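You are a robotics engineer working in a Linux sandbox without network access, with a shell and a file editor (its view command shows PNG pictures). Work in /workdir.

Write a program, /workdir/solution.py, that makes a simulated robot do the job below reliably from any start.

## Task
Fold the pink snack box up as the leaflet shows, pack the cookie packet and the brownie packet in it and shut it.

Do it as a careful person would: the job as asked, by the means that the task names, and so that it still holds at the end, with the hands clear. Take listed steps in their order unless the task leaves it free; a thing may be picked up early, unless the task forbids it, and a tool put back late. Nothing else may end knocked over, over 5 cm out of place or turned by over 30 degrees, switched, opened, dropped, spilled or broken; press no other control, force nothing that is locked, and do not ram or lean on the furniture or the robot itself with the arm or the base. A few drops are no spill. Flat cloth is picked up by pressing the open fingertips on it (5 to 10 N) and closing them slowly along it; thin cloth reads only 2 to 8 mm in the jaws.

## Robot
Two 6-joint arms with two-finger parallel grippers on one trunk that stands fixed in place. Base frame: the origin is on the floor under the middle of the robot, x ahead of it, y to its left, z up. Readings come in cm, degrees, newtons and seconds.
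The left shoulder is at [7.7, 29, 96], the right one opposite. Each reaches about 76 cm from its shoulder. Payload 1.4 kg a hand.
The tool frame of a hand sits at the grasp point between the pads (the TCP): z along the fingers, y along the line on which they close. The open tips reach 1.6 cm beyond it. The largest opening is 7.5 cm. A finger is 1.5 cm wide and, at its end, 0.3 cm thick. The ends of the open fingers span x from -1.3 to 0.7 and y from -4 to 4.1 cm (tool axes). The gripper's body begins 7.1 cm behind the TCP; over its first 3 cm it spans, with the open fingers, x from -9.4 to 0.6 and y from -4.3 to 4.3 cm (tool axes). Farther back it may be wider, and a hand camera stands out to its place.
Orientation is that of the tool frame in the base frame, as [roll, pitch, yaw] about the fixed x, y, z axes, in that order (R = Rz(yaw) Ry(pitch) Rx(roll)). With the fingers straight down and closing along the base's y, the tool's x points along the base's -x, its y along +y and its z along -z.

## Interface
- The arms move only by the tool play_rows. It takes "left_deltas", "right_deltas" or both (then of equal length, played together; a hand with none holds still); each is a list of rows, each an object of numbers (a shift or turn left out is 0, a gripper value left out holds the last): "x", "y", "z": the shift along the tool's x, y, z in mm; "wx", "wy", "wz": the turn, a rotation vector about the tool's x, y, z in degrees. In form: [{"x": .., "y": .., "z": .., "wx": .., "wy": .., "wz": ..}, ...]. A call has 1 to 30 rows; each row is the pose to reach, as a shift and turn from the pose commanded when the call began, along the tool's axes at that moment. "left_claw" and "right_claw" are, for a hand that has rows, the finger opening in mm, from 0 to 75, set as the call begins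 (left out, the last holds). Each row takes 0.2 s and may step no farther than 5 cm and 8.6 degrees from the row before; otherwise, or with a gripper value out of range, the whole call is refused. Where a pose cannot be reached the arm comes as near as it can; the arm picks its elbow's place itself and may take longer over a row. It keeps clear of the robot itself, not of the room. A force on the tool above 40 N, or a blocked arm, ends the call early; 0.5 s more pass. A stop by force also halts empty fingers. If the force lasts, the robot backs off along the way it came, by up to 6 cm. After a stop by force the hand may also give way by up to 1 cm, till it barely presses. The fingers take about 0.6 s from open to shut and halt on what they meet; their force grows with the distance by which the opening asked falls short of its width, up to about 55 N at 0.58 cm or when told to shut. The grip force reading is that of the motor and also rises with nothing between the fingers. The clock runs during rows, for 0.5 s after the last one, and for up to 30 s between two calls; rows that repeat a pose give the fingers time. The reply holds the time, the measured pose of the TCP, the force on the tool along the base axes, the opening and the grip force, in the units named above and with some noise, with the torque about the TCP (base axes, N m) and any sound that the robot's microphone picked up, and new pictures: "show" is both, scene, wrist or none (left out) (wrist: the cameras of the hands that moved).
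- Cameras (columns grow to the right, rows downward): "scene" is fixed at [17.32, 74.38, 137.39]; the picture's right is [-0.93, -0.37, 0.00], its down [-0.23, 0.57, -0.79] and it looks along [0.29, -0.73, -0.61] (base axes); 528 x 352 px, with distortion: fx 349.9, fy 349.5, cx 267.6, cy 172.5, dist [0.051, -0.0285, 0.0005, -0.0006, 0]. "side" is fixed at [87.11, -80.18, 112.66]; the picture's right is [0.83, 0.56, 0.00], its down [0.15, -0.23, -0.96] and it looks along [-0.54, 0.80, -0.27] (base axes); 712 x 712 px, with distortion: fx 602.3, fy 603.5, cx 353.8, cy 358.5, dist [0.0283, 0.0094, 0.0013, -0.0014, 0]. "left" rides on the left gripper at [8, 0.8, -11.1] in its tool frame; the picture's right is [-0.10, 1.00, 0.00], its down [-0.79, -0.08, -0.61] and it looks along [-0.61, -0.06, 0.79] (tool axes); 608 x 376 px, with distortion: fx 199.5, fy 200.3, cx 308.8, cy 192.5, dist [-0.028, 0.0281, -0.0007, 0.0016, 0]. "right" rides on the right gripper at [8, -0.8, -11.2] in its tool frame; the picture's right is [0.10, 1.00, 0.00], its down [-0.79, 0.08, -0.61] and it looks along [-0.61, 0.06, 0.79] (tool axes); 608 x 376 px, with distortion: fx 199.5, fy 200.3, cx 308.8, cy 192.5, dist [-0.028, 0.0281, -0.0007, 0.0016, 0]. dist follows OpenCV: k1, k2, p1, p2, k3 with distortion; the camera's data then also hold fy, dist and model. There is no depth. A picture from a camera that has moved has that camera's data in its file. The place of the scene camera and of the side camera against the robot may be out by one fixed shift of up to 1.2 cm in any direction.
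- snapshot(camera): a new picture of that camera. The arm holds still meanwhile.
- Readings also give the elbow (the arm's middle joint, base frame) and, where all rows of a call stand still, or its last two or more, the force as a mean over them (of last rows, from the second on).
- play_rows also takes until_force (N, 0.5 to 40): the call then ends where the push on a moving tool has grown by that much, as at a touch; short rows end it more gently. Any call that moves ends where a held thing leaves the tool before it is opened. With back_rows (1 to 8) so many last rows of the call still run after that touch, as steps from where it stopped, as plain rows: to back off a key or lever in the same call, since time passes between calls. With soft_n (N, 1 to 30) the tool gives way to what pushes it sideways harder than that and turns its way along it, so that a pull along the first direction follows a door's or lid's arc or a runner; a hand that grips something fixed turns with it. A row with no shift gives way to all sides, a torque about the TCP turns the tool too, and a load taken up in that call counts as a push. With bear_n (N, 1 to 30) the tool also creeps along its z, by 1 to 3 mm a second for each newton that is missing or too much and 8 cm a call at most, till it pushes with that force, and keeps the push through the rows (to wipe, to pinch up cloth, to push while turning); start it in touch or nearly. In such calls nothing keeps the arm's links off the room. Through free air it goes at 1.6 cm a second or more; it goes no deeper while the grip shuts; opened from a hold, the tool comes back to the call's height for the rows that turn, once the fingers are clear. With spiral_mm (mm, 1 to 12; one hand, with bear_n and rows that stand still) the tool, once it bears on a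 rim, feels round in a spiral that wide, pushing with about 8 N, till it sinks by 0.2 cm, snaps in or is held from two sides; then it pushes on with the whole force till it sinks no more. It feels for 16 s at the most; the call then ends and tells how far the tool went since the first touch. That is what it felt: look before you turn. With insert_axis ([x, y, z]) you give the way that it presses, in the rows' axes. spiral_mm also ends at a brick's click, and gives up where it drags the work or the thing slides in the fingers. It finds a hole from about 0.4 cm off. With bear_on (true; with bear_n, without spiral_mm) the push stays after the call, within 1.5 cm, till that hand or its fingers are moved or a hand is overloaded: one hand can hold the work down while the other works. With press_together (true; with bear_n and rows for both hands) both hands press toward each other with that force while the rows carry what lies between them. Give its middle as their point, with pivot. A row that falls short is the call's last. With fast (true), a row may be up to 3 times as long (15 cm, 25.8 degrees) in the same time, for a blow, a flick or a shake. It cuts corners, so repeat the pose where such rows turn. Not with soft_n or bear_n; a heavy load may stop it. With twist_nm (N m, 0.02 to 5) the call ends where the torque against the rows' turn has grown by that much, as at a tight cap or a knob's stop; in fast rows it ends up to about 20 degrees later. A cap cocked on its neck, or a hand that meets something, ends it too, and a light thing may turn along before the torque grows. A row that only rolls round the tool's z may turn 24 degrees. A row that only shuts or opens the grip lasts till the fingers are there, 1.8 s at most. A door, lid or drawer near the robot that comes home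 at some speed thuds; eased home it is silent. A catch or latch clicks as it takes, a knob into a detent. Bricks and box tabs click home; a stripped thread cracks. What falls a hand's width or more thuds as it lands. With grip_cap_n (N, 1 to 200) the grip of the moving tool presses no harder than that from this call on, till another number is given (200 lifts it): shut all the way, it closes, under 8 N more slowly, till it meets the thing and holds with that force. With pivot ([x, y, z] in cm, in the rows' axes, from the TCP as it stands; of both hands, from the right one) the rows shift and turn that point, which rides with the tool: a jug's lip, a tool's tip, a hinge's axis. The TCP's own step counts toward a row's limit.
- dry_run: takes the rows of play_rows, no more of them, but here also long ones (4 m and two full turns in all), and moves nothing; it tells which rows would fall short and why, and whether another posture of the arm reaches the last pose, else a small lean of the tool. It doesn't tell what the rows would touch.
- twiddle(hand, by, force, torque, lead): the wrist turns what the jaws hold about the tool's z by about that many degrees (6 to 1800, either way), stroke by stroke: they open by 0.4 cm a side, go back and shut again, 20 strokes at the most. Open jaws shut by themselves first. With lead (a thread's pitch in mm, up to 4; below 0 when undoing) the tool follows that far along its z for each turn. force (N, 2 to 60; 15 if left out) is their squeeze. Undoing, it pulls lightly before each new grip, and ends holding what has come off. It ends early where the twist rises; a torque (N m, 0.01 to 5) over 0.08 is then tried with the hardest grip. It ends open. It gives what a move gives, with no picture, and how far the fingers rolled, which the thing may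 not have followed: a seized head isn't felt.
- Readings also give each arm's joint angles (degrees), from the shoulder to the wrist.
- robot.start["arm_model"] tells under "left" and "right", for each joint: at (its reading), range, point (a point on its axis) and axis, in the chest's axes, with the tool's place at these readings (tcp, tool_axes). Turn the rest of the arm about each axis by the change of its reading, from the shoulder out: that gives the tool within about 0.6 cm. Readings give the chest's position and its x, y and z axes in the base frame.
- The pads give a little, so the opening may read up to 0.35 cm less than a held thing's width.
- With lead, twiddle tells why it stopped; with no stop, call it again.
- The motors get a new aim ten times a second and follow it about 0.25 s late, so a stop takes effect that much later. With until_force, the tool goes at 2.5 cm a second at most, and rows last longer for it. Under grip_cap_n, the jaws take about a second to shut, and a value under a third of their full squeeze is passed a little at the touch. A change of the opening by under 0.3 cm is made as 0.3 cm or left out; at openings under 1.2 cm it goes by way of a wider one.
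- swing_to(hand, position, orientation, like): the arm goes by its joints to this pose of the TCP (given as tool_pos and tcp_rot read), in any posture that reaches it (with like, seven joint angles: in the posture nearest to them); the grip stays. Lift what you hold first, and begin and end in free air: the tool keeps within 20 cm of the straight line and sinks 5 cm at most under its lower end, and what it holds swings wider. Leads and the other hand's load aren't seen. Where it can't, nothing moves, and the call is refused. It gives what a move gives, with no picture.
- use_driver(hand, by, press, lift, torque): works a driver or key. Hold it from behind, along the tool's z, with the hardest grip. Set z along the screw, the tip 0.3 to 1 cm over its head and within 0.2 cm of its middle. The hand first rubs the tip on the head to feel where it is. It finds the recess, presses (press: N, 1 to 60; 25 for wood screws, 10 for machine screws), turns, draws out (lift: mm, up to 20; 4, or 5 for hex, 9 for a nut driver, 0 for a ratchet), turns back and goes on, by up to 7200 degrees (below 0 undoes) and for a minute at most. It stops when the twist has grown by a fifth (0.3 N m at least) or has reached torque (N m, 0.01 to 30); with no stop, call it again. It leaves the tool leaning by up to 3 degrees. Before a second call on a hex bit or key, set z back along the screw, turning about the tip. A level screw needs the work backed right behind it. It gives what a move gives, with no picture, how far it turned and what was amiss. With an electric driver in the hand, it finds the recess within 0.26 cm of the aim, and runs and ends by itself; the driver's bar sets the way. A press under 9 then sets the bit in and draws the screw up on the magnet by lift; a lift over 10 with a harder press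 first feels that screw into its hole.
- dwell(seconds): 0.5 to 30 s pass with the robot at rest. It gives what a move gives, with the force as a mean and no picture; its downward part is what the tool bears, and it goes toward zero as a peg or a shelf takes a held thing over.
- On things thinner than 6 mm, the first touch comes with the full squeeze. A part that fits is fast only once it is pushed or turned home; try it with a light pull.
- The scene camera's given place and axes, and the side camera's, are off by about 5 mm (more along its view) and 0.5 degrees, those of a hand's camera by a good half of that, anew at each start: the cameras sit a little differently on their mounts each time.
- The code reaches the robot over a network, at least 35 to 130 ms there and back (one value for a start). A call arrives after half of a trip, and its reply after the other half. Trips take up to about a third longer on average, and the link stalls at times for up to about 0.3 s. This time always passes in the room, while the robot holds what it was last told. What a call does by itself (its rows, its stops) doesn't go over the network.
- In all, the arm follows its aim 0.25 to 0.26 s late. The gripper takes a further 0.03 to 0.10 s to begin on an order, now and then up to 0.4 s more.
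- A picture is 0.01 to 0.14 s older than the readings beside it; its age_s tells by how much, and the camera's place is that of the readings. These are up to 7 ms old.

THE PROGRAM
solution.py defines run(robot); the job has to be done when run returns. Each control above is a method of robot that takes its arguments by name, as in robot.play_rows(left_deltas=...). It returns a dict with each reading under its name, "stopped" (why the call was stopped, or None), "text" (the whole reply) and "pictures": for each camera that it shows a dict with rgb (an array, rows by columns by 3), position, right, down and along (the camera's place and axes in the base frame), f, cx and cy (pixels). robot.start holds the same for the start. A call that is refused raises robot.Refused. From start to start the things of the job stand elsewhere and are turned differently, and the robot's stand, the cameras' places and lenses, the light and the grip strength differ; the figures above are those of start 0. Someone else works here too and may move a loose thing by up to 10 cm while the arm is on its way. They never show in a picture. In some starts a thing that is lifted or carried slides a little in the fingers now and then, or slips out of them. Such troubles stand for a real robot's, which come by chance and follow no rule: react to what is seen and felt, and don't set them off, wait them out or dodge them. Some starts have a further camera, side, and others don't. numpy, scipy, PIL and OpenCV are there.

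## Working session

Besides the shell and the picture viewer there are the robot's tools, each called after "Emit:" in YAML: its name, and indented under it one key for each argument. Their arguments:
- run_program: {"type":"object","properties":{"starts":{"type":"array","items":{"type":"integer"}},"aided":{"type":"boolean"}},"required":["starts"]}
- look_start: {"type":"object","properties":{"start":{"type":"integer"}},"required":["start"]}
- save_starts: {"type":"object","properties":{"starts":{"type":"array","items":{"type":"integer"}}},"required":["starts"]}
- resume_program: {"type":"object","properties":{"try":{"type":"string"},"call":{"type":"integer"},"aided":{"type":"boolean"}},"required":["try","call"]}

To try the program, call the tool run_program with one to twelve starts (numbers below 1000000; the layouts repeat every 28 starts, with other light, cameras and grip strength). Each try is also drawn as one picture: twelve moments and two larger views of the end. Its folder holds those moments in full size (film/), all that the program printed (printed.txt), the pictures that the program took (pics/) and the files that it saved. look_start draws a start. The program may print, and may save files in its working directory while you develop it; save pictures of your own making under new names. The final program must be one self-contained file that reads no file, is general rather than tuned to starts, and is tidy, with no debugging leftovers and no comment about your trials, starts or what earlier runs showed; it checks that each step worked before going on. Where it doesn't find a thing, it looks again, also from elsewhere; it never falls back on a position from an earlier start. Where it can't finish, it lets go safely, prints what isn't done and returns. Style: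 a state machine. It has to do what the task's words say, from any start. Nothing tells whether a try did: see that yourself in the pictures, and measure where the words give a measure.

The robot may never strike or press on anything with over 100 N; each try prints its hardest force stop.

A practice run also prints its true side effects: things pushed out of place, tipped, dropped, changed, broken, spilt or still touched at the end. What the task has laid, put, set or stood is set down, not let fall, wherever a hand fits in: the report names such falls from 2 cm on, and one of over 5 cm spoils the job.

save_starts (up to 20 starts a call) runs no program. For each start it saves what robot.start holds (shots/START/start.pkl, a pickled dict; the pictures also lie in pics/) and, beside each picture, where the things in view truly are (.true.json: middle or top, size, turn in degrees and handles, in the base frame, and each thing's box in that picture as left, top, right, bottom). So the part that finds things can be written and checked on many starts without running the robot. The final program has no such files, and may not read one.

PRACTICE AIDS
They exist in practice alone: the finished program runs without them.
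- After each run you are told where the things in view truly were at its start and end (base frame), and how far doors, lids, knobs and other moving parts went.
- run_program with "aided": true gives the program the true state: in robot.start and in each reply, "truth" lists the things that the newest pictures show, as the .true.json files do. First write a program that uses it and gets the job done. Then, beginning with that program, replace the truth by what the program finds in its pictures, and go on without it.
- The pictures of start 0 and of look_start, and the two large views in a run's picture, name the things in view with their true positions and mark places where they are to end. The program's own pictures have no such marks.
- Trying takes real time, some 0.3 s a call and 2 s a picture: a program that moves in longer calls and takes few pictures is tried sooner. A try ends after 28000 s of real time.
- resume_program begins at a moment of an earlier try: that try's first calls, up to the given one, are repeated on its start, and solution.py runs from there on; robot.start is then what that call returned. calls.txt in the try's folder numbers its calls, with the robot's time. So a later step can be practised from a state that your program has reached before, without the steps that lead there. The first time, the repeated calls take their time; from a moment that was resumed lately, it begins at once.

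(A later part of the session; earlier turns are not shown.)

```bash
cd /workdir && sed -n 930,1224p src/job.py
```

```text
        if all(map(self.packed, SNACKS)):
            return 'place_box'
        rig, name = self.rig, next(n for n in SNACKS if not self.packed(n))
        side, grip, G, slot = self.plan_snack(name)[0]
        arm, above = rig.arms[side], lambda height: Step(self.snacks[name] @ grip, at=PAD).moved(height * UP)
        self.park(OTHER[side])
        for height, allowed in ((7.0, 3.0), (3.0, 1.2)):
            rig.travel(side, above(height), 7.5)
            before = self.snacks[name]
            if not self.spot(name, rig.view(side)):
                self.find_snack(name)
                return 'take_snack'
            if np.abs(apply(before, SNACK_BALLS[:, :3]) - apply(self.snacks[name], SNACK_BALLS[:, :3])).max() > allowed:
                return 'take_snack'
        rig.move({side: above(2.6)}, speed=4)
        rig.settle(side, 0.15)
        rig.move({side: above(0)}, speed=4)
        brief(rig, side, 'down')  #D
        rig.move({}, claws={side: 0}, rest=5, grip_cap_n=SNACK_GRIP)
        brief(rig, side, 'grip')  #D
        if arm.opening < 4 or arm.opening > 6:
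            rig.insist({}, claws={side: 7.5}, grip_cap_n=200)
        rig.insist({side: above(7)}, speed=6)
        arm.load = carried(inv(G), SNACK_BALLS)
        self.cargo = side, name, G, slot
        return 'put_snack'

    def put_snack(self):
        """Carry the packet into its half of the box and set it down."""
        rig, (side, name, G, slot) = self.rig, self.cargo
        arm, above = rig.arms[side], lambda height: Step(self.world.box() @ slot @ G, at=PAD).moved(height * UP)
        if 4 < arm.opening < 6:
            rig.travel(side, above(6.5))
        if 4 < arm.opening < 6:
            self.world.loosen(0.2, 0.7)
            self.look(side)
            held = arm.pose() @ inv(G)
            seen, share = self.world.locate(self.views, name, held, 9, 0.15, (0,))
            spotted(self, name, self.views[0], seen, share)  #D
            slid = (inv(held) @ seen)[1, 3] * (share > 0.35)
            print('slid', slid)  #D
            G = pose(None, (0, -slid, 0)) @ G
            rig.move({side: above(6)}, speed=4)
            rig.settle(side, 0.15)
            rig.insist({side: above(0)}, speed=4, rest=2)
            brief(rig, side, 'set')  #D
            rig.insist({}, claws={side: arm.opening + 0.8}, rest=3, grip_cap_n=200)
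            rig.insist({side: above(7)}, speed=5)
            self.snacks[name] = self.lying(self.world.box() @ pose(None, slot[:3, 3]))
        arm.load = NO_BALLS
        self.world.loosen(0.4, 1.5)
        self.survey(side, ('base',))
        if not self.spot(name, self.views[0]):
            self.find_snack(name)
        for other in SNACKS:
            if other != name and self.packed(other):
                self.spot(other, self.views[0])
        self.mind_snacks(*filter(self.packed, SNACKS))
        return 'take_snack'

    # ------------------------------------------------------------ the lid's flaps
    def through(self, **angles):
        """States that lead from the present one to these angles."""
        end = self.imagine(**angles)
        return [self.world.x + s * (end - self.world.x) for s in span(0, 1, 8 / max(np.abs(end - self.world.x).max(), 8))[1:]]

    def hand_at(self, side, x, G=None):
        """The balls of a gripping arm in this state of the box."""
        return arm_balls(side, self.world.frames(x)[NAMES.index(self.grips[side])] @ (self.grip_pose(side) if G is None else G), 0.3)

    def pinch_poses(self, name, G, states, others):
        k, frames = NAMES.index(name), [self.world.frames(x) for x in states]
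        poses = [(F[k] @ G, 0.3, F, other) for F, other in zip(frames, others)]
        return poses[::-1] + [(frames[0][k] @ G @ pose(None, (0, 0, -d)), PINCH_OPENING, frames[0], others[0]) for d in (0, 4)]

    def fold_wings(self):
        """Both hands take the lid's wings by their faces and turn them far beyond square, one after the other."""
        self.world.expect(2.5, **{n: self.world.angle(n) for n in ('lid', 'tuck', 'wingL', 'wingR')})
        self.park('right')
        tops = {}
        for side in BASE:
            name, options = 'wing' + side[0].upper(), []
            for top in WING_BENDS:
                states = [self.imagine(**{'wingL': WING_ASIDE, name: a}) for a in (self.world.angle(name), 50, 95, top)]
                others = [self.hand_at(OTHER[side], x) if OTHER[side] in self.grips else FAR_AWAY for x in states]
                for G, _, v, lean in self.pinches(name, (3.7,), (19.0, 20.2), range(30, 67, 6)):
                    options.append((lean / 200 + v / 20 - top / 12, self.pinch_poses(name, G, states, others), (G, top)))
            G, tops[name] = self.choose(side, options)[0]
            self.take(side, name, G)
        print(tops)  #D
        rests = {name: SPRING_BACK * top for name, top in tops.items()}
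        for name, other in itertools.permutations(tops):
            self.carry(self.through(**{name: tops[name], other: WING_ASIDE}), speed=8, turn=35)
        self.carry(self.through(**rests), speed=8, turn=35)
        self.let_go('left', 'right')
        self.world.expect(4.0, **{name: rest - 4 for name, rest in rests.items()})
        self.world.loosen(0.5, 2)
        return 'crease_wings'

    def crease_wings(self):
        """Both hands roll the wings on and squeeze them against the lid, so that they spring back to square."""
        rig, rolls = self.rig, {}
        for side in BASE:
            name, options = 'wing' + side[0].upper(), []
            for v, tilt, camera in itertools.product((17.5, 19.0), range(-20, -66, -9), (-1, 1)):
                roll = Roll(name, v, tilt, camera, 0)
                poses = self.roll_poses(roll, (self.world.angle(name) - 15, 100, 175), 2)
                poses.insert(0, (poses[0][0].back(3), *poses[0][1:]))
                if side == 'left':
                    poses.append((*poses[-1][:2], self.frames(wingL=175, tuck=TUCK_BEND)))
                options.append((-tilt / 100, poses, roll))
            rolls[side] = self.choose(side, options)[0]
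        print(rolls)  #D
        before = lambda roll: self.rolling(roll, self.world.angle(roll.flap) - 12)
        for side, roll in rolls.items():
            step, opening = before(roll)
            rig.travel(side, step.back(3), opening)
        self.look('left', 'right')
        rig.move({side: before(roll)[0] for side, roll in rolls.items()}, speed=4)
        for side in rolls:
            rig.settle(side, 0.2)
        self.roll_over(rolls, WING_KEYS, 1.5)
        self.world.expect(2.0, wingL=175, wingR=175)
        self.grips = dict.fromkeys(BASE, 'lid')
        self.wait(2)
        need(all(arm.opening > 0.3 for arm in rig.arms.values()), 'a wing has not been squeezed')
        self.unroll('right', rolls['right'])
        self.roll = tuple(rolls['left'])
        return 'fold_tuck'

    def unroll(self, side, roll):
        """Let a squeezed wing spring back, and take the hand away."""
        for angle in (130, 80):
            step, opening = self.rolling(roll, angle)
            self.rig.insist({side: step}, claws={side: opening}, speed=4, rest=0, grip_cap_n=200)
        self.let_go(side, opening=opening + 0.5, back=3.5)
        brief(self.rig, side, 'unrolled')  #D
        self.world.expect(5.0, **{roll.flap: 95})
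        self.world.loosen(0.4, 1.5)

    def fold_tuck(self):
        """The left hand holds the lid while the right hand turns the tuck flap over."""
        rig, options, k = self.rig, [], NAMES.index('lid')
        for first, last in itertools.product((25, 15, 5), (0, -8, -15)):
            states = [self.imagine(lid=first + s * (last - first), tuck=s * TUCK_BEND) for s in (0, 0.35, 0.7, 1)]
            others = [self.hand_at('left', x) for x in states]
            cost = max(rig.trouble('left', F[k] @ self.grip_pose('left'), 0.3, F, FAR_AWAY) for F in map(self.world.frames, states))
            for G, _, _, _ in self.pinches('tuck', (3.8,), (-3, 0, 3), range(0, 61, 12)):
                options.append((cost + first / 100 - last / 30, self.pinch_poses('tuck', G, states, others), (G, first, last)))
        G, first, last = self.choose('right', options)[0]
        print('tuck', G[:3, 2:].T, first, last)  #D
        self.carry(self.through(lid=first))
        self.world.expect(3.0, lid=first - 2)
        self.world.loosen(0.4, 1.5)
        self.take('right', 'tuck', G)
        self.carry(self.through(lid=last, tuck=TUCK_BEND), speed=8, turn=35)
        self.wait(1)
        self.carry(self.through(lid=8, tuck=SPRING_BACK * TUCK_BEND), speed=8, turn=35)
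        self.let_go('right')
        self.unroll('left', Roll(*self.roll))
        self.world.expect(4.0, lid=5, tuck=SPRING_BACK * TUCK_BEND)
        self.survey('left', ('front', 'outerL', 'wingL'))
        return 'lower_lid'

    # ------------------------------------------------------------ closing
    def hold_ridge(self, states, force):
        """Hold the box down by the top of its left wall, with the fingers leaning away from the lid."""
        frames, options = [self.world.frames(x) for x in states], []
        for v, lean, tilt, camera in itertools.product((-2, 0), (32, 40, 48), (-15, 0, 15, 30), (-1, 1)):
            R = rot((1, 0, 0), tilt) @ aim((sin(lean), 0, -cos(lean)), (0, camera, 0))
            step = self.step((-8.7, v, WALL + CARD), R, lowest(R))
            options.append((lean / 30 + abs(tilt) / 40, [(step.moved(0.2 * UP).pushing(-force * UP), 0, F) for F in frames], step))
        step = self.choose('left', options)[0]
        held = inv(self.world.box()) @ step.T
        self.rig.travel('left', step.moved(2.5 * UP), 0)
        self.look('left')
        self.press('left', Step(self.world.box() @ held, at=step.at), force, 1.2)

    def closing(self, lid, tuck):
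        """The box with its lid so far shut; the side walls push the wings in on the way."""
        return self.imagine(lid=lid, tuck=tuck)

    def lower_lid(self):
        """Push the lid down so far that it stays half shut, with its wings inside."""
        rig, first, tuck = self.rig, self.world.angle('lid') - 7, self.world.angle('tuck')
        self.hold_ridge([self.closing(a, tuck) for a in (first + 7, 45, 85)], 14)
        push = self.pusher('right', Push(('lid',), (4.0, 20.5), lambda a: self.closing(a, tuck), 1.5), span(first, LID_BEND, 45))
        start = push(first, first)[0]
        rig.travel('right', start.back(ENTRY), 0)
        rig.move({'right': start}, speed=7)
        rig.move({'right': push(first, LID_BEND)}, speed=6, rest=5)
        brief(rig, 'right', 'down')  #D
        rig.move({'right': push(LID_BEND, 38)}, speed=7)
        brief(rig, 'right', 'off')  #D
        return self.check_lid(50, tuck)

    def check_lid(self, lid, tuck):
        """See from the side how far the lid is shut, and go on from there."""
        rest = max(self.world.angle('tuck') if lid < 80 else 0, 65)
        others = [self.closing(a, b) for a, b in ((90, 90), (72, 90), (72, rest), (50, rest), (25, rest), (5, rest))]
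        self.world.suppose(self.closing(lid, tuck))
        self.world.expect(5.0, lid=lid, tuck=tuck)
        self.world.expect(3.0, wingL=self.world.angle('wingL'), wingR=self.world.angle('wingR'))
        self.world.loosen(0.3, 1.5)
        need(self.survey('right', ('tuck', 'wingR', 'front'), others)['share'] > 0.55, 'the lid is not as it should be')
        lid, tuck = self.world.angle('lid'), self.world.angle('tuck')
        print('lid seen', round(lid), round(tuck))  #D
        return 'finish' if lid > 86 else 'tuck_in'

    def straddle(self, R, place, lid, tuck, opening, force=0.0):
        """The step with the near fingertip on the tuck flap and the far one over the lid, which it follows."""
        frames, R = self.world.frames(self.closing(lid, tuck)), self.level() @ R
        flap, top = frames[NAMES.index('tuck')], frames[NAMES.index('lid')]
        near = -np.sign(R[:, 1] @ self.level()[:, 1])
        at = (0.7 * np.clip(R[:, 0] @ flap[:3, 2] / 0.15, -1, 1), near * opening / 2, 1.6)
        return placed(apply(flap, (place, 23.45 + TUCK_TOUCH, 0)), R, np.array(at), force * flap[:3, 2] + np.interp(lid, (48, 58), (0, 2.8)) * top[:3, 2] * (force > 0))

    def tuck_in(self):
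        """Lead the tuck flap in behind the front wall with one finger and press the lid home with the other."""
        rig, lid, tuck = self.rig, self.world.angle('lid'), self.world.angle('tuck')
        start = min(lid, 54)
        way = [(lid, tuck - 25, 0), (lid, tuck, 0)] + [(a, b, 0.07 * (b - tuck + 7)) for a, b in (
            ((lid + start) / 2 + 1, 85), (start + 3, 104), (58, TUCK_LEAD), (68, TUCK_LEAD), (76, TUCK_LEAD - 5))]

        def pressing(R, place, angle, force):
            frames, R = self.world.frames(self.closing(angle, 90)), self.level() @ R
            top, far = frames[NAMES.index('lid')], np.sign(R[:, 1] @ self.level()[:, 1])
            at = (0.7 * np.clip(R[:, 0] @ top[:3, 2] / 0.15, -1, 1), far * PRESS_OPENING / 2, 1.6)
            return placed(apply(top, (place, 23.45 - TUCK_TOUCH, 0)), R, np.array(at), force * top[:3, 2])
        options = []
        for dip, lean, camera, place in itertools.product((58, 66, 50), (0, 12, 24), (-1, 1), (0.5, 3)):
            R = rot((1, 0, 0), 90 - dip) @ aim((-sin(lean), 0, -cos(lean)), (camera, 0, 0))
            poses = [(self.straddle(R, place, a, b, LEAD_OPENING, f), LEAD_OPENING, self.world.frames(self.closing(a, b))) for a, b, f in way[::2]]
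            poses.append((pressing(R, place, 90, 5), PRESS_OPENING, self.world.frames(self.closing(90, 90))))
            options.append((abs(dip - 58) / 25 + lean / 40 + place / 20, poses, (R, place)))
        R, place = self.choose('right', options)[0]
        print('lead', R[:, 2], R[:, 0], place)  #D
        lead = lambda a, b, force: self.straddle(R, place, a, b, LEAD_OPENING, force)
        rig.travel('right', lead(*way[0]).back(2), LEAD_OPENING)
        self.look('right')
        rig.move({'right': lead(*way[0])}, speed=4)
        rig.settle('right', 0.15)
        for key in way[1:]:
            rig.move({'right': lead(*key)}, speed=3)
            brief(rig, 'right', f'lead {key[0]:.0f} {key[1]:.0f}')  #D
        for angle, force in ((78, 2.5), (85, 3.5), (92, 6)):
            rig.insist({'right': pressing(R, place, angle, force)}, claws={'right': PRESS_OPENING}, speed=3)
            brief(rig, 'right', f'lid {angle}')  #D
        self.wait(5)
        rig.move({'right': [pressing(R, place, a, 0) for a in (88, 70)]}, speed=4)
        self.wait(1)
        brief(rig, 'right', 'off')  #D
        return self.check_lid(89, 90)

    def finish(self):
        self.unpress('left')
        self.park('left', 'right')
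        self.wait(10)  #D
        return None


FLAT_YAW, WALL_YAW, LID_YAW = (-108, 0), (-99, 0.4), (-90, 0.55)
LID_BEND = 80.0
TUCK_LEAD = 115.0
TUCK_TOUCH = 2.5
LEAD_OPENING = 3.4
PRESS_OPENING = 5.5
EAR_OPENING = 5.0
EAR_REST = 62.0
PINCH_OPENING = 2.6
SCOOP_OPENING = 4.5
SAG = 4.0
ENTRY = 5.0
LIFT_TIP = 17.0
LOW_TIP = 8.0
BACK_BEND = 172.0
FORK_BEND = 118.0
PROP_TIP = 11.0
ROLL = 10.0
WING_BENDS = (136, 130, 124, 118)
WING_ASIDE = 45.0
TUCK_BEND = 108.0
SPRING_BACK = 0.59
SNACK_GRIP = 4.0
PAD = np.array([0.0, 0.0, 1.1])
LOCKED = {'outer': 90, 'top': 84, 'inner': 96, 'ear_f': 90, 'ear_b': 90}
SIGN = {'R': 1, 'L': -1}
SIDE = {'right': 1, 'left': -1}
CAMERAS = ('scene', 'left', 'right')
FAR_AWAY = np.array([[0.0, 0.0, 0.0, 1.0]])
PARK = {'left': pose(aim(heading(0, 80), heading(0, 170)), (31, 42, 97)),
        'right': pose(aim(heading(15, 80), heading(15, 170)), (31, -26, 97))}
PUSH_AXES = hands(range(0, 360, 22), (12, 25, 40, 55), 30) + hands(range(0, 360, 45), (70,), 30)
WALL_KEYS = (25, 50, 75, 100, 122, 140)
WING_KEYS = (100, 122, 140)
```

```bash
cd /workdir && cat src/arm.py && cat src/dev.py src/devv.py
```

```text
# ---------------------------------------------------------------- moving
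STIFFNESS = np.array([80.0, 80.0, 80.0, 10.0, 10.0, 10.0]) * math.pi / 180    # N m per degree
FRICTION = np.array([0.3, 0.95, 0.85, 0.8, 0.72, 0.75])                       # degrees of lag
SWEEP = np.array([1.0, 1.0, 0.8, 0.5, 0.4, 0.25])                             # how far each joint carries the hand
TIP = np.array([0.0, 0.0, 1.6])
OTHER = {'left': 'right', 'right': 'left'}
NO_BALLS = np.zeros((0, 4))
SHELF_X, SHELF_Z = 16.7, 86.2
ROOM = np.r_[np.clip(0.16 * (1.2 - hand_balls(0.0)[:, 2]), 0, 1.8), [2.0] * 15]


def shelf_gaps(balls):
    """The gaps between an arm's balls and the beam that the arms stand on."""
    P = balls[:, :3]
    gaps = np.hypot(np.maximum(P[:, 0] - SHELF_X, 0), np.maximum(np.abs(P[:, 2] - SHELF_Z) - 5.3, 0)) - balls[:, 3]
    gaps[-5:] = np.inf
    return gaps


def berth(balls):
    """The robot keeps its other arm this much farther from a hand's camera than from the rest."""
    return 1.3 * (balls[:, 3] == CAMERA_RADIUS)


class Setback(Exception):
    """A step that has not worked."""


def need(condition, otherwise):
    if not condition:
        raise Setback(otherwise)


class Step:
    """A pose to pass through, with the force that the fingertips are to exert there."""

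    def __init__(self, T, force=(0, 0, 0), at=TIP):
        self.T, self.force, self.at = T, np.array(force, float), np.array(at, float)

    def moved(self, shift):
        return Step(pose(None, shift) @ self.T, self.force, self.at)

    def back(self, distance):
        return Step(self.T @ pose(None, (0, 0, -distance)), at=self.at)

    def pushing(self, force):
        return Step(self.T, force, self.at)

    def toward(self, other, s):
        at = other.at
        A, B = self.T @ pose(None, at), other.T @ pose(None, at)
        return Step(blend(A, B, s) @ pose(None, -at), self.force + s * (other.force - self.force), at)


def as_step(step):
    return step if isinstance(step, Step) else Step(step)


class Arm:
    """Turns true poses and forces into commands for a soft arm with joint friction."""

    def __init__(self, side, world, start):
        self.side, self.world = side, world
        self.command = read_pose(start, side)
        self.joints = solve_arm(side, self.command)[0]
        self.opening = start[side + '_gripper_width']
        self.way, self.learnt = np.zeros(6), np.zeros((2, 6))
        self.nudge, self.nudged_at = np.zeros(6), self.joints
        self.wanted = self.joints
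        self.goal = Step(self.pose())
        self.load = NO_BALLS
        self.in_step = False

    def ordered(self, step):
        """The joint angles that would be ordered for this step, and the reach that it leaves to spare."""
        q, spare, _ = solve_arm(self.side, step.T)
        q = q - self.world.x[World.OFFSET[self.side]]
        return q + self.give(q, step) if step.force.any() else q, spare

    def strain(self, step):
        """0 for a step well within the arm's limits, over 3 for one beyond them."""
        q, spare = self.ordered(as_step(step))
        room = min((q - LIMITS[:, 0]).min(), (LIMITS[:, 1] - q).min(), (q[2] - 28) * 0.7, spare * 12)
        return (max(11 - room, 0) / 5) ** 2

    def faded(self, joints):
        """The part of the last picture's correction that still holds at these joint angles."""
        return self.nudge * math.exp(-np.sum(((joints - self.nudged_at) / 40.0) ** 2))

    def local(self, joints):
        M = shifted(self.world.lens[self.side], self.world.x[World.MOUNT[self.side]])
        return shifted(M, self.faded(joints)) @ inv(M)

    def pose(self):
        return forward(self.side, self.joints + self.world.x[World.OFFSET[self.side]])[0] @ self.local(self.joints)

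    def balls(self):
        return np.vstack([arm_balls(self.side, self.pose(), self.opening), carried(self.pose(), self.load)])

    def joints_for(self, T):
        offset = self.world.x[World.OFFSET[self.side]]
        q = solve_arm(self.side, T)[0] - offset
        return solve_arm(self.side, T @ inv(self.local(q)))[0] - offset

    def give(self, q, step):
        T, J = forward(self.side, q)
        return J.T @ np.r_[step.force, np.cross(T[:3, :3] @ step.at / 100, step.force)] / STIFFNESS

    def lag(self, q):
        """How far each joint stays behind its command, by the way that it last went."""
        T = forward(self.side, q)[0]
        load = np.linalg.norm((apply(T, (-TOOL_OFF, 0, -LINK6)) - BASE[self.side])[:2]) - 30
        band = FRICTION + (0, 0.037 * load, 0, 0, 0, 0)
        up, down = band + self.learnt[0], self.learnt[1] - band
        return (up + down) / 2 + self.way * (up - down) / 2 - (0, 0.1 + 0.012 * load, 0, 0, 0, 0)

    def plan(self, steps):
        commands = []
        for step in steps:
            q = self.joints_for(step.T)
            self.way = np.clip(self.way + 10 * (q - self.wanted), -1, 1)
            self.wanted, self.goal = q, step
            aimed = np.clip(q + self.lag(q) + self.give(q, step), LIMITS[:, 0] + 0.5, LIMITS[:, 1] - 0.5)
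            commands.append(forward(self.side, aimed)[0])
        return commands

    def rows(self, commands):
        back, rows = inv(self.command), []
        for T in commands:
            D = back @ T
            rows.append(dict(zip(('x', 'y', 'z', 'wx', 'wy', 'wz'), map(float, np.r_[D[:3, 3] * 10, turn_of(D[:3, :3])]))))
        self.command = commands[-1]
        return rows

    def learn(self):
        """In free air, what is left between the wanted and the reached joint angles is friction."""
        error = self.wanted - self.joints
        self.learnt = np.clip(self.learnt + 0.8 * error * np.array([self.way > 0.8, self.way < -0.8]), -0.8, 0.8)

    def anchor(self):
        """Take the place that the hand has got to as the place that it was sent to."""
        self.goal = Step(self.pose(), self.goal.force, self.goal.at)
        self.wanted = self.joints_for(self.goal.T)

    def force(self):
        """The force that the fingertips exert, from how far the joints stand off their command."""
        T, J = forward(self.side, self.joints)
        off = solve_arm(self.side, self.command)[0] - self.joints - self.lag(self.joints)
        lever = T[:3, :3] @ self.goal.at / 100
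        A = (J[:3] + np.cross(J[3:].T, lever).T).T / STIFFNESS[:, None]
        return np.linalg.lstsq(A, off, rcond=None)[0]


class Rig:
    """The robot's two arms and cameras, and what has been seen with them."""

    def __init__(self, robot):
        self.robot, self.reply = robot, robot.start
        self.world = World(robot.start)
        self.arms = {s: Arm(s, self.world, robot.start) for s in BASE}
        self.things, self.table, self.clicks = NO_BALLS, None, 0

    def take(self, reply):
        self.reply = reply
        self.clicks += reply['text'].count('click')
        for side, arm in self.arms.items():
            arm.joints = solve_arm(side, read_pose(reply, side))[0]
            arm.opening = reply[side + '_gripper_width']
        return reply

    def swing(self, side, T):
        arm = self.arms[side]
        q = arm.joints_for(T)
        C = forward(side, q)[0]
        angles = Rotation.from_matrix(C[:3, :3]).as_euler('xyz', degrees=True)
        self.take(self.robot.swing_to(hand=side, position=C[:3, 3].tolist(), orientation=angles.tolist()))
        arm.command, arm.goal, arm.wanted, arm.in_step = C, Step(T), arm.joints, True
        arm.way = np.clip((q - arm.joints) / FRICTION, -1, 1)

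    def move(self, paths, speed=12.0, turn=30.0, claws=None, rest=1, **options):
        """Lead the hands through these steps together; speed in cm and turn in degrees a second."""
        claws = claws or {}
        paths = {s: [as_step(p) for p in (path if isinstance(path, list) else [path])]
                 for s, path in paths.items()}
        for side in claws:
            paths.setdefault(side, [self.arms[side].goal])
        count = max(len(p) for p in paths.values())
        paths = {s: [self.arms[s].goal] + p + [p[-1]] * (count - len(p)) for s, p in paths.items()}
        shares = [max(max(np.linalg.norm(apply(p[i].T, TIP) - apply(p[i + 1].T, TIP)) / speed,
                          np.linalg.norm(turn_of(p[i].T[:3, :3].T @ p[i + 1].T[:3, :3])) / turn,
                          np.linalg.norm(p[i].force - p[i + 1].force) / 15, 1e-3) for p in paths.values()) / 0.2
                  for i in range(count)]
        ends = np.r_[0, np.cumsum(shares)]
        marks = np.interp(np.linspace(0, ends[-1], math.ceil(ends[-1]) + 1)[1:], ends, np.arange(count + 1))
        parts = [(min(int(m), count - 1), m - min(int(m), count - 1)) for m in marks] + [(count - 1, 1.0)] * rest
        commands = {s: self.arms[s].plan([p[i].toward(p[i + 1], k) for i, k in parts]) for s, p in paths.items()}
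        return self.play(commands, claws, **options)

    def play(self, commands, claws, **options):
        dense = {s: [] for s in commands}
        for i in range(len(next(iter(commands.values())))):
            last = {s: dense[s][-1] if i else self.arms[s].command for s in commands}
            n = max(math.ceil(max(np.linalg.norm(last[s][:3, 3] - c[i][:3, 3]) / 4.8,
                                  np.linalg.norm(turn_of(last[s][:3, :3].T @ c[i][:3, :3])) / 8.3, 0.1))
                    for s, c in commands.items())
            for s, c in commands.items():
                dense[s] += [blend(last[s], c[i], (k + 1) / n) for k in range(n)]
        for k in range(0, len(next(iter(dense.values()))), 30):
            call = {s + '_deltas': self.arms[s].rows(c[k:k + 30]) for s, c in dense.items()}
            call.update({s + '_claw': float(np.clip(w * 10, 0, 75)) for s, w in claws.items()})
            reply = self.take(self.robot.play_rows(**call, **options))
            if reply['stopped'] or 'out of reach' in reply['text']:
                for side in BASE if reply['stopped'] else commands:
                    arm = self.arms[side]
                    arm.command = forward(side, arm.joints + (0 if reply['stopped'] else arm.lag(arm.joints)))[0]
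                    arm.wanted, arm.goal, arm.in_step = arm.joints, Step(arm.pose(), at=arm.goal.at), False
                return False
        return True

    def insist(self, paths, speed=12.0, rest=1, **options):
        """Move, and go on where the move stops only because card has slid between the fingers."""
        goals = {side: arm.goal for side, arm in self.arms.items()}
        goals.update({side: path[-1] if isinstance(path, list) else path for side, path in paths.items()})
        done = self.move(paths, speed, rest=rest, **options)
        for _ in range(3):
            if not done and 'held thing' in (self.reply['stopped'] or ''):
                done = self.move(goals, speed, rest=rest)
        return done

    def miss(self, side):
        arm = self.arms[side]
        return apply(arm.goal.T, arm.goal.at) - apply(arm.pose(), arm.goal.at)

    def settle(self, side, within=0.12, tries=3):
        """In free air: correct the command until the fingertips are where they should be."""
        arm = self.arms[side]
        for _ in range(tries):
            arm.learn()
            if np.linalg.norm(self.miss(side)) < within:
                break
            error = arm.joints_for(arm.goal.T) - arm.joints
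            arm.way = np.where(np.abs(error) > 0.12, np.sign(error), 0.7 * arm.way)
            self.play({side: arm.plan([arm.goal] * 2)}, {})

    def touch(self, side, step, way=-UP):
        """Go to this step and on along the way until the fingertips stop. Gives how far past it they got."""
        arm, reached = self.arms[side], []
        for depth in np.arange(0.45, 2.5, 0.45):
            self.move({side: step.moved(way * depth)}, speed=2.5)
            reached.append((apply(arm.pose(), step.at) - apply(step.T, step.at)) @ way)
            if len(reached) > 1 and reached[-1] - reached[-2] < 0.2:
                break
        arm.goal = step.moved(way * reached[-1])
        arm.wanted = arm.joints_for(arm.goal.T)
        return reached[-1]

    def room(self, balls, frames, other):
        """For each ball, the gap to the card, the table, the things on it and the other arm."""
        other = np.vstack([other + np.outer(berth(other), (0, 0, 0, 1)), self.things])
        near = cdist(balls[:, :3], other[:, :3]) - other[:, 3] - 1.0
        near[:, :len(other) - len(self.things)] -= berth(balls)[:, None]
        fixed = np.minimum(balls[:, 2] - self.world.x[World.TABLE], near.min(1)) - balls[:, 3]
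        if self.table:
            fixed = np.minimum(fixed, self.table.gaps(balls, self.world.x[World.TABLE]))
        return np.minimum(fixed, panel_gaps(frames, balls).min(0))

    def gaps(self, side, step, opening, frames, other):
        """For each ball of the arm at this step, the gap to the nearest thing."""
        step = as_step(step)
        balls = arm_balls(side, step.T, opening)
        shelf = shelf_gaps(balls)
        if shelf.min() < 4 + np.linalg.norm(step.force) / 2:
            shelf = shelf_gaps(arm_balls(side, forward(side, self.arms[side].ordered(step)[0])[0], opening))
        return np.minimum(shelf, self.room(balls, frames, other))

    def trouble(self, side, step, opening, frames, other):
        """How near this step comes to a collision or to the arm's limits; 0 where there is room."""
        lack = np.maximum(ROOM - self.gaps(side, step, opening, frames, other), 0)
        return float((lack ** 2).max() + 0.05 * (lack ** 2).sum()) + self.arms[side].strain(step)

    def route(self, side, T, opening):
        """Joint angles on a short way to this pose that keeps clear of everything."""
        arm, frames = self.arms[side], self.world.frames()
        other = self.arms[OTHER[side]].balls()
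        a, b = solve_arm(side, arm.goal.T)[0], solve_arm(side, T)[0]

        def gaps(q):
            T = forward(side, q)[0]
            own = self.gaps(side, T, opening, frames, other)
            return np.r_[own, self.room(carried(T, arm.load), frames, other)] if len(arm.load) else own
        ends = gaps(a), gaps(b)

        def lack(q):
            need = np.minimum(ends[0] + 0.06 * np.abs(q - a).max(), ends[1] + 0.06 * np.abs(q - b).max())
            return (np.minimum(need, 2.2) - 0.2 - gaps(q)).max()

        def dense(path):
            return [p + (q - p) * s for p, q in zip(path, path[1:])
                    for s in np.linspace(0, 1, int(np.abs((q - p) * SWEEP).max() / 2.5) + 2)[1:]]

        random, paths = np.random.default_rng(0), [[a, b]]
        for k in range(500):
            size = random.uniform(0.2, 1.5)
            shift = size * (random.normal(0, 1, 6) * (9, 6, 8, 14, 14, 10) - (0, 12, 0, 0, 0, 0))
            shares = [random.random()] if k % 2 else [0.3 * random.random(), 1 - 0.3 * random.random()]
            vias = [a + s * (b - a) + shift + size * random.normal(0, 4, 6) for s in shares]
            paths.append([a, *np.clip(vias, LIMITS[:, 0] + 3, LIMITS[:, 1] - 3), b])
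        paths.sort(key=lambda path: np.linalg.norm(np.diff(path, axis=0) * SWEEP, axis=1).sum())
        best, least = paths[0], np.inf
        for path in paths:
            points, worst = path[1:-1] + list(random.permutation(dense(path))), 0.0
            for q in points:
                worst = max(worst, lack(q))
                if worst >= least:
                    break
            else:
                best, least = path, worst
                if least <= 0:
                    break
        if least > 0: print('route', side, 'lack', round(least, 2))  #D
        return dense(best)

    def travel(self, side, goal, opening=None):
        """Bring the hand to this step through free air."""
        goal = as_step(goal)
        arm = self.arms[side]
        for _ in range(2):
            if not arm.in_step:
                self.swing(side, arm.goal.T)
            route = self.route(side, goal.T, max(opening or 0, arm.opening))
            path = [Step(forward(side, q)[0], at=goal.at) for q in route[:-1]] + [goal]
            if self.move({side: path}, speed=18, turn=40, claws=None if opening is None else {side: opening}):
                return
        need(np.linalg.norm(apply(arm.pose(), TIP) - apply(goal.T, TIP)) < 2.5, f'the {side} arm is stopped on its way')

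    def balls(self):
        return np.vstack([arm.balls() for arm in self.arms.values()])

    def view(self, camera, reply=None):
        view = View(camera, (reply or self.robot.snapshot(camera=camera))['pictures'][camera])
        if camera in BASE:
            arm = self.arms[camera]
            view.joints = arm.joints = solve_arm(camera, view.given @ inv(self.world.lens[camera]))[0]
            view.nudge = arm.faded(arm.joints)
        view.balls = self.balls()
        return view

    def adopt(self, fit, views):
        self.world.accept(fit, views)
        for view in views:
            if view.name in BASE:
                self.arms[view.name].nudge, self.arms[view.name].nudged_at = view.nudge, view.joints

    def look(self, *cameras, otherwise=()):
        """Take pictures and fit the estimate to them, starting from it and from each of these other states."""
        views, world = [self.view(c) for c in cameras], self.world
        for view in views:
            if view.name in BASE:
                world.fit_tips(view, self.arms[view.name].opening)
        fit = world.recognise(views, otherwise)
        if fit['share'] > 0.5:
            self.adopt(fit, views)
        return fit, views
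import pickle, os, builtins, glob, json
from PIL import Image
np.set_printoptions(precision=2, suppress=True, linewidth=160)
REAL = 'runs' in os.getcwd()
_out = open('out.txt', 'w') if REAL else None
def print(*a, **k):
    builtins.print(*a, file=_out, flush=True)
TRUE = {'front wall':'front','back wall':'back','right front ear':'ear_fR','left front ear':'ear_fL','right back ear':'ear_bR','left back ear':'ear_bL','right outer wall':'outerR','left outer wall':'outerL','right wall top':'topR','left wall top':'topL','right inner wall':'innerR','left inner wall':'innerL','lid':'lid','right lid wing':'wingR','left lid wing':'wingL','tuck flap':'tuck'}
def truth_of(rep):
    out = {}
    for t in rep.get('truth') or []:
        n = t['name']
        out['box' if n == 'pink snack box' else TRUE.get(n[15:], n)] = t
    return out
SHORT = lambda k: k.replace('ear_', 'e').replace('outer', 'o').replace('inner', 'i').replace('top', 't').replace('wing', 'w').replace('front', 'F').replace('back', 'B')
_last = {}
def tline(rep, full=False):
    t = truth_of(rep); b = t.get('box'); now = {SHORT(k): round(t[k]['now']) for k in HINGES if k in t}
    for n in SNACKS:
        p = t.get(n + ' packet')
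        if p: now[n[:2]] = f"{p['centre'][0]},{p['centre'][1]},{p['centre'][2]},{p['yaw']:.0f}" + (f",t{p['tilt']}" if p['tilt'] else '')
    if b: now['box'] = f"{b['centre'][0]},{b['centre'][1]},{b['yaw']:.0f}" + (f",t{b['tilt']},z{b['centre'][2]}" if b['tilt'] else '')
    out = ' '.join(f'{k}={v}' for k, v in now.items() if (v != 0 if full else v != _last.get(k, 0)))
    _last.update(now); return out
class Spy:
    def __init__(s, robot): s.robot = robot; s.start = robot.start; s.log = [dict(robot.start, call='start', n=0)]; s.n = 0; s.rig = None
    def __getattr__(s, name):
        if name.startswith('__'): raise AttributeError(name)
        def f(**k):
            r = getattr(s.robot, name)(**k); s.n += 1
            e = dict(r, call=name, n=s.n, wall=time.time())
            if s.rig:
                e['cmd'] = {h: a.command.copy() for h, a in s.rig.arms.items()}; e['x'] = s.rig.world.x.copy(); e['P'] = s.rig.world.P.astype('f4') if name == 'snapshot' else None
                if name == 'snapshot': e['balls'] = s.rig.balls()
            s.log.append(e)
            if r.get('stopped'): print(s.n, 'STOP', r['stopped'])
            for l in r['text'].split('\n'):
                if ('sound' in l or 'heard' in l or 'click' in l or 'thud' in l or 'short' in l) : print(s.n, '  >>', l[:150])
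            return r
        return f
def brief(g, h, tag='', at=None):
    if not REAL: return
    a = g.arms[h]; B = g.world.box(); at = a.goal.at if at is None else at; f = lambda v, n: ','.join(f'{x:.{n}f}' for x in v)
    print(g.robot.n, tag, h[0], f(apply(inv(B) @ a.pose(), at), 1), 'F', f(B[:3, :3].T @ a.force(), 0), 'w', round(a.opening, 2), tline(g.reply))
def use_truth(g, spread=2.0):
    for k, t in truth_of(g.reply).items():
        if k in HINGES: g.world.expect(spread if abs(t['now']) > 0.5 else 0.3, **{k: t['now']})
def report(g, fit, views, tag=''):
    if not REAL: return
    W = g.world; t = truth_of(g.robot.log[-1]); b = t.get('box')
    for v in views: Image.fromarray(overlay(W, v, 1)).save(f'o{g.robot.n:03d}_{v.name}.jpg', quality=90)
    err = ' '.join(f"{SHORT(k)}={W.angle(k):.0f}" + (f"/{t[k]['now']:.0f}" if k in t else '') for k in HINGES if W.doubt(k) > 0.4 and (abs(W.angle(k) - t[k]['now']) > 2.5 if k in t else abs(W.angle(k)) > 3))
    x = W.x[W.PLACE]
    print(g.robot.n, 'look', tag, '+'.join(v.name[0] for v in views), f"{fit['share']:.2f} n{fit['seen'].sum():.0f}", (f"d {x[0]-b['centre'][0]:.1f},{x[1]-b['centre'][1]:.1f},{(x[2]-b['yaw']+180)%360-180:.1f}" if b else f'{x}'), err, f'tip {W.x[40]:.0f}/{b["tilt"] if b else 0}' if W.x[40] > 1 else '')
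def explain(j, side, cost, poses, other):
    import sys
    poses = [(*p, other)[:4] for p in poses]; tr = [j.rig.trouble(side, *p) for p in poses]; n = int(np.argmax(tr)); T, w, F, other = poses[n]; who = sys._getframe(1)
    while who.f_code.co_name in ('choose', 'plan_push', 'pusher'): who = who.f_back
    if max(tr) < (1.0 if REAL else float(os.environ.get('TR', 1.2))) or (who.f_code.co_name in ('plan_ear', 'place_blank') and cost > 3.9): return
    gaps = j.rig.gaps(side, T, w, F, other); i = np.maximum(ROOM - gaps, 0).argmax(); S_ = T; T = as_step(T).T; b = arm_balls(side, T, w); pg = panel_gaps(F, b)[:, i]
    what = NAMES[pg.argmin()] if pg.min() < gaps[i] + 0.01 else 'table' if b[i, 2] - b[i, 3] - j.world.x[36] < gaps[i] + 0.01 else 'shelf' if b[i, 0] < 25 else 'other'
    print(' plan', who.f_code.co_name, side[0], f'cost {cost:.1f} worst {n}/{len(poses)} {tr[n]:.1f} strain {j.rig.arms[side].strain(S_):.1f} ball {i} gap {gaps[i]:.1f} {what}', solve_arm(side, T)[0].round().astype(int))
def spotted(j, name, view, T, share):
    if not REAL: return
    p = truth_of(j.rig.robot.log[-1]).get(name + ' packet'); im = view.rgb.copy()
    cv2.polylines(im, [view.project(j.world.camera(view), apply(T, np.c_[SNACK_OUTLINE, [0] * 4])).round().astype(np.int32)], True, (0, 255, 0))
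    Image.fromarray(im).save(f's{j.rig.robot.n:03d}_{name}.jpg', quality=90)
    print(j.rig.robot.n, 'spot', name, view.name[0], f'{share:.2f}', *((T[:3, 3] - p['centre']).round(1), round((math.degrees(math.atan2(T[1, 0], T[0, 0])) - p['yaw'] + 90) % 180 - 90)) if p else [T[:3, 3]])
def upgrade(j):
    if not hasattr(j.rig, 'table'): j.rig.table = None
def mapped(j):
    tb = j.rig.table; print('edge', tb.edge)
    if not REAL: return
    im = np.zeros(tb.bare.shape + (3,), np.uint8); im[tb.bare] = (0, 120, 200); im[tb.to_any < 0] = (0, 200, 0); im[tb.to_tall < 0] = (220, 0, 0); im[int(tb.edge - 10), ::2] = 255
    im = cv2.resize(im[::-1, ::-1], None, fx=2, fy=2, interpolation=0); t = {k: v for e in j.rig.robot.log for k, v in truth_of(e).items()}
    polys = [apply(j.world.box(), np.c_[o, [0] * len(o)]) for o in OUTLINE] + [apply(T, np.c_[SNACK_OUTLINE, [0] * 4]) for T in j.snacks.values()]
    if 'snack board' in t: polys.append(apply(pose(rot(UP, t['snack board']['yaw']), t['snack board']['centre']), [(-8.5, -7, 0), (8.5, -7, 0), (8.5, 7, 0), (-8.5, 7, 0)]))
    for P in polys: cv2.polylines(im, [np.round(np.c_[(69.5 - P[:, 1]) * 2, (99.5 - P[:, 0]) * 2]).astype(np.int32)], True, (255, 200, 220))
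    Image.fromarray(im).save(f'map{start_no()}.png')
def start_no():
    return int(re.findall(r'start(\d+)', os.getcwd())[-1]) if REAL else int(os.environ.get('ST', 21))
import re
VAR = lambda: start_no() // 28
def key_of(rep): return f"{start_no()}_{rep['time']:.1f}_{rep['left_tool_pos'][0]:.1f}_{rep['right_tool_pos'][1]:.1f}"
def run(robot):
    s = Spy(robot); state = 'begin'
    if robot.start['time'] <= 1: job = Job(s)
    else:
        found = []
        for f in glob.glob(f'/workdir/runs/*start{start_no()}*/ck_*.key'):
            k = json.load(open(f)); found.append((abs(k['time'] - robot.start['time']) + sum(np.abs(np.subtract(k[n], robot.start[n])).sum() for n in ('left_tool_pos', 'right_tool_pos')), f))
        d, f = min(found); print('resume', f, round(d, 2))
        state, s.n, job = pickle.load(open(f[:-4] + '.pkl', 'rb')); job = thaw(job); upgrade(job); job.rig.robot = s; job.rig.take(robot.start)
        state = RESUME_AS or state
    s.rig = g = job.rig
    try:
        count, visits = 0, collections.Counter()
        while state and state != STOP_AT and count < 60:
            visits[state] += 1
            if visits[state] > (7 if 'snack' in state else 3): print('LIMIT', state); break
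            try: state = getattr(job, state)()
            except (Setback, robot.Refused) as why: print('SETBACK', state, why); state = 'take_stock' if hasattr(job, 'take_stock') else None
            count += 1
            if 'time' not in s.log[-1]: g.take(s.dwell(seconds=0.5))
            last = s.log[-1]; print(f"== {s.n} t{last['time']:.0f} c{time.process_time():.0f} ->", state, tline(last, True) if REAL else '')
            if REAL:
                g.robot = None; reply, g.reply = g.reply, None
                pickle.dump((state, s.n, freeze(job)), open(f'ck_{s.n:03d}_{state}.pkl', 'wb')); g.robot, g.reply = s, reply
                json.dump({'time': last['time'], **{n: list(map(float, last[n])) for n in ('left_tool_pos', 'right_tool_pos')}}, open(f'ck_{s.n:03d}_{state}.key', 'w'))
    except Exception:
        import traceback; print(traceback.format_exc())
    finally:
        if REAL: pickle.dump(s.log, open('log.pkl', 'wb'))
def freeze(o, memo=None):
    memo = {} if memo is None else memo
    if type(o).__name__ in ('Job', 'Rig', 'Arm', 'World', 'Step', 'Table'):
        if id(o) not in memo:
            memo[id(o)] = d = {'__class': type(o).__name__}; d.update({k: freeze(v, memo) if k not in ('views', 'sights') else [] for k, v in o.__dict__.items()})
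        return memo[id(o)]
    return {k: freeze(v, memo) for k, v in o.items()} if isinstance(o, dict) else o
def thaw(d, memo=None):
    memo = {} if memo is None else memo
    if isinstance(d, dict) and '__class' in d:
        if id(d) not in memo:
            memo[id(d)] = o = object.__new__(globals()[d['__class']]); o.__dict__.update({k: thaw(v, memo) for k, v in d.items() if k != '__class'})
        return memo[id(d)]
    return {k: thaw(v, memo) for k, v in d.items()} if isinstance(d, dict) else d
STOP_AT = RESUME_AS = None
def overlay(W, view, scale=2, x=None):
    T = W.camera(view, x); fr = W.frames(x); im = cv2.resize(view.rgb, None, fx=scale, fy=scale, interpolation=cv2.INTER_CUBIC)
    rim = W.rim(view, T, fr, (W.x if x is None else x)[W.FOLD])
    if len(rim.point):
        d, found = W.seek(view, rim, np.full(len(rim.point), 3.0))
        for a, g_, b_, f, dd in zip(rim.pixel, rim.gap, rim.band, found, d):
            cv2.circle(im, tuple(int(v) for v in (a+0.5)*scale), 2 if scale > 1 else 1, ((0,255,0) if g_ else (0,0,255) if b_ else (0,255,255)) if f and abs(dd) < 1.6 else ((255,0,0) if g_ or b_ else (255,160,0)), -1)
    return im
```

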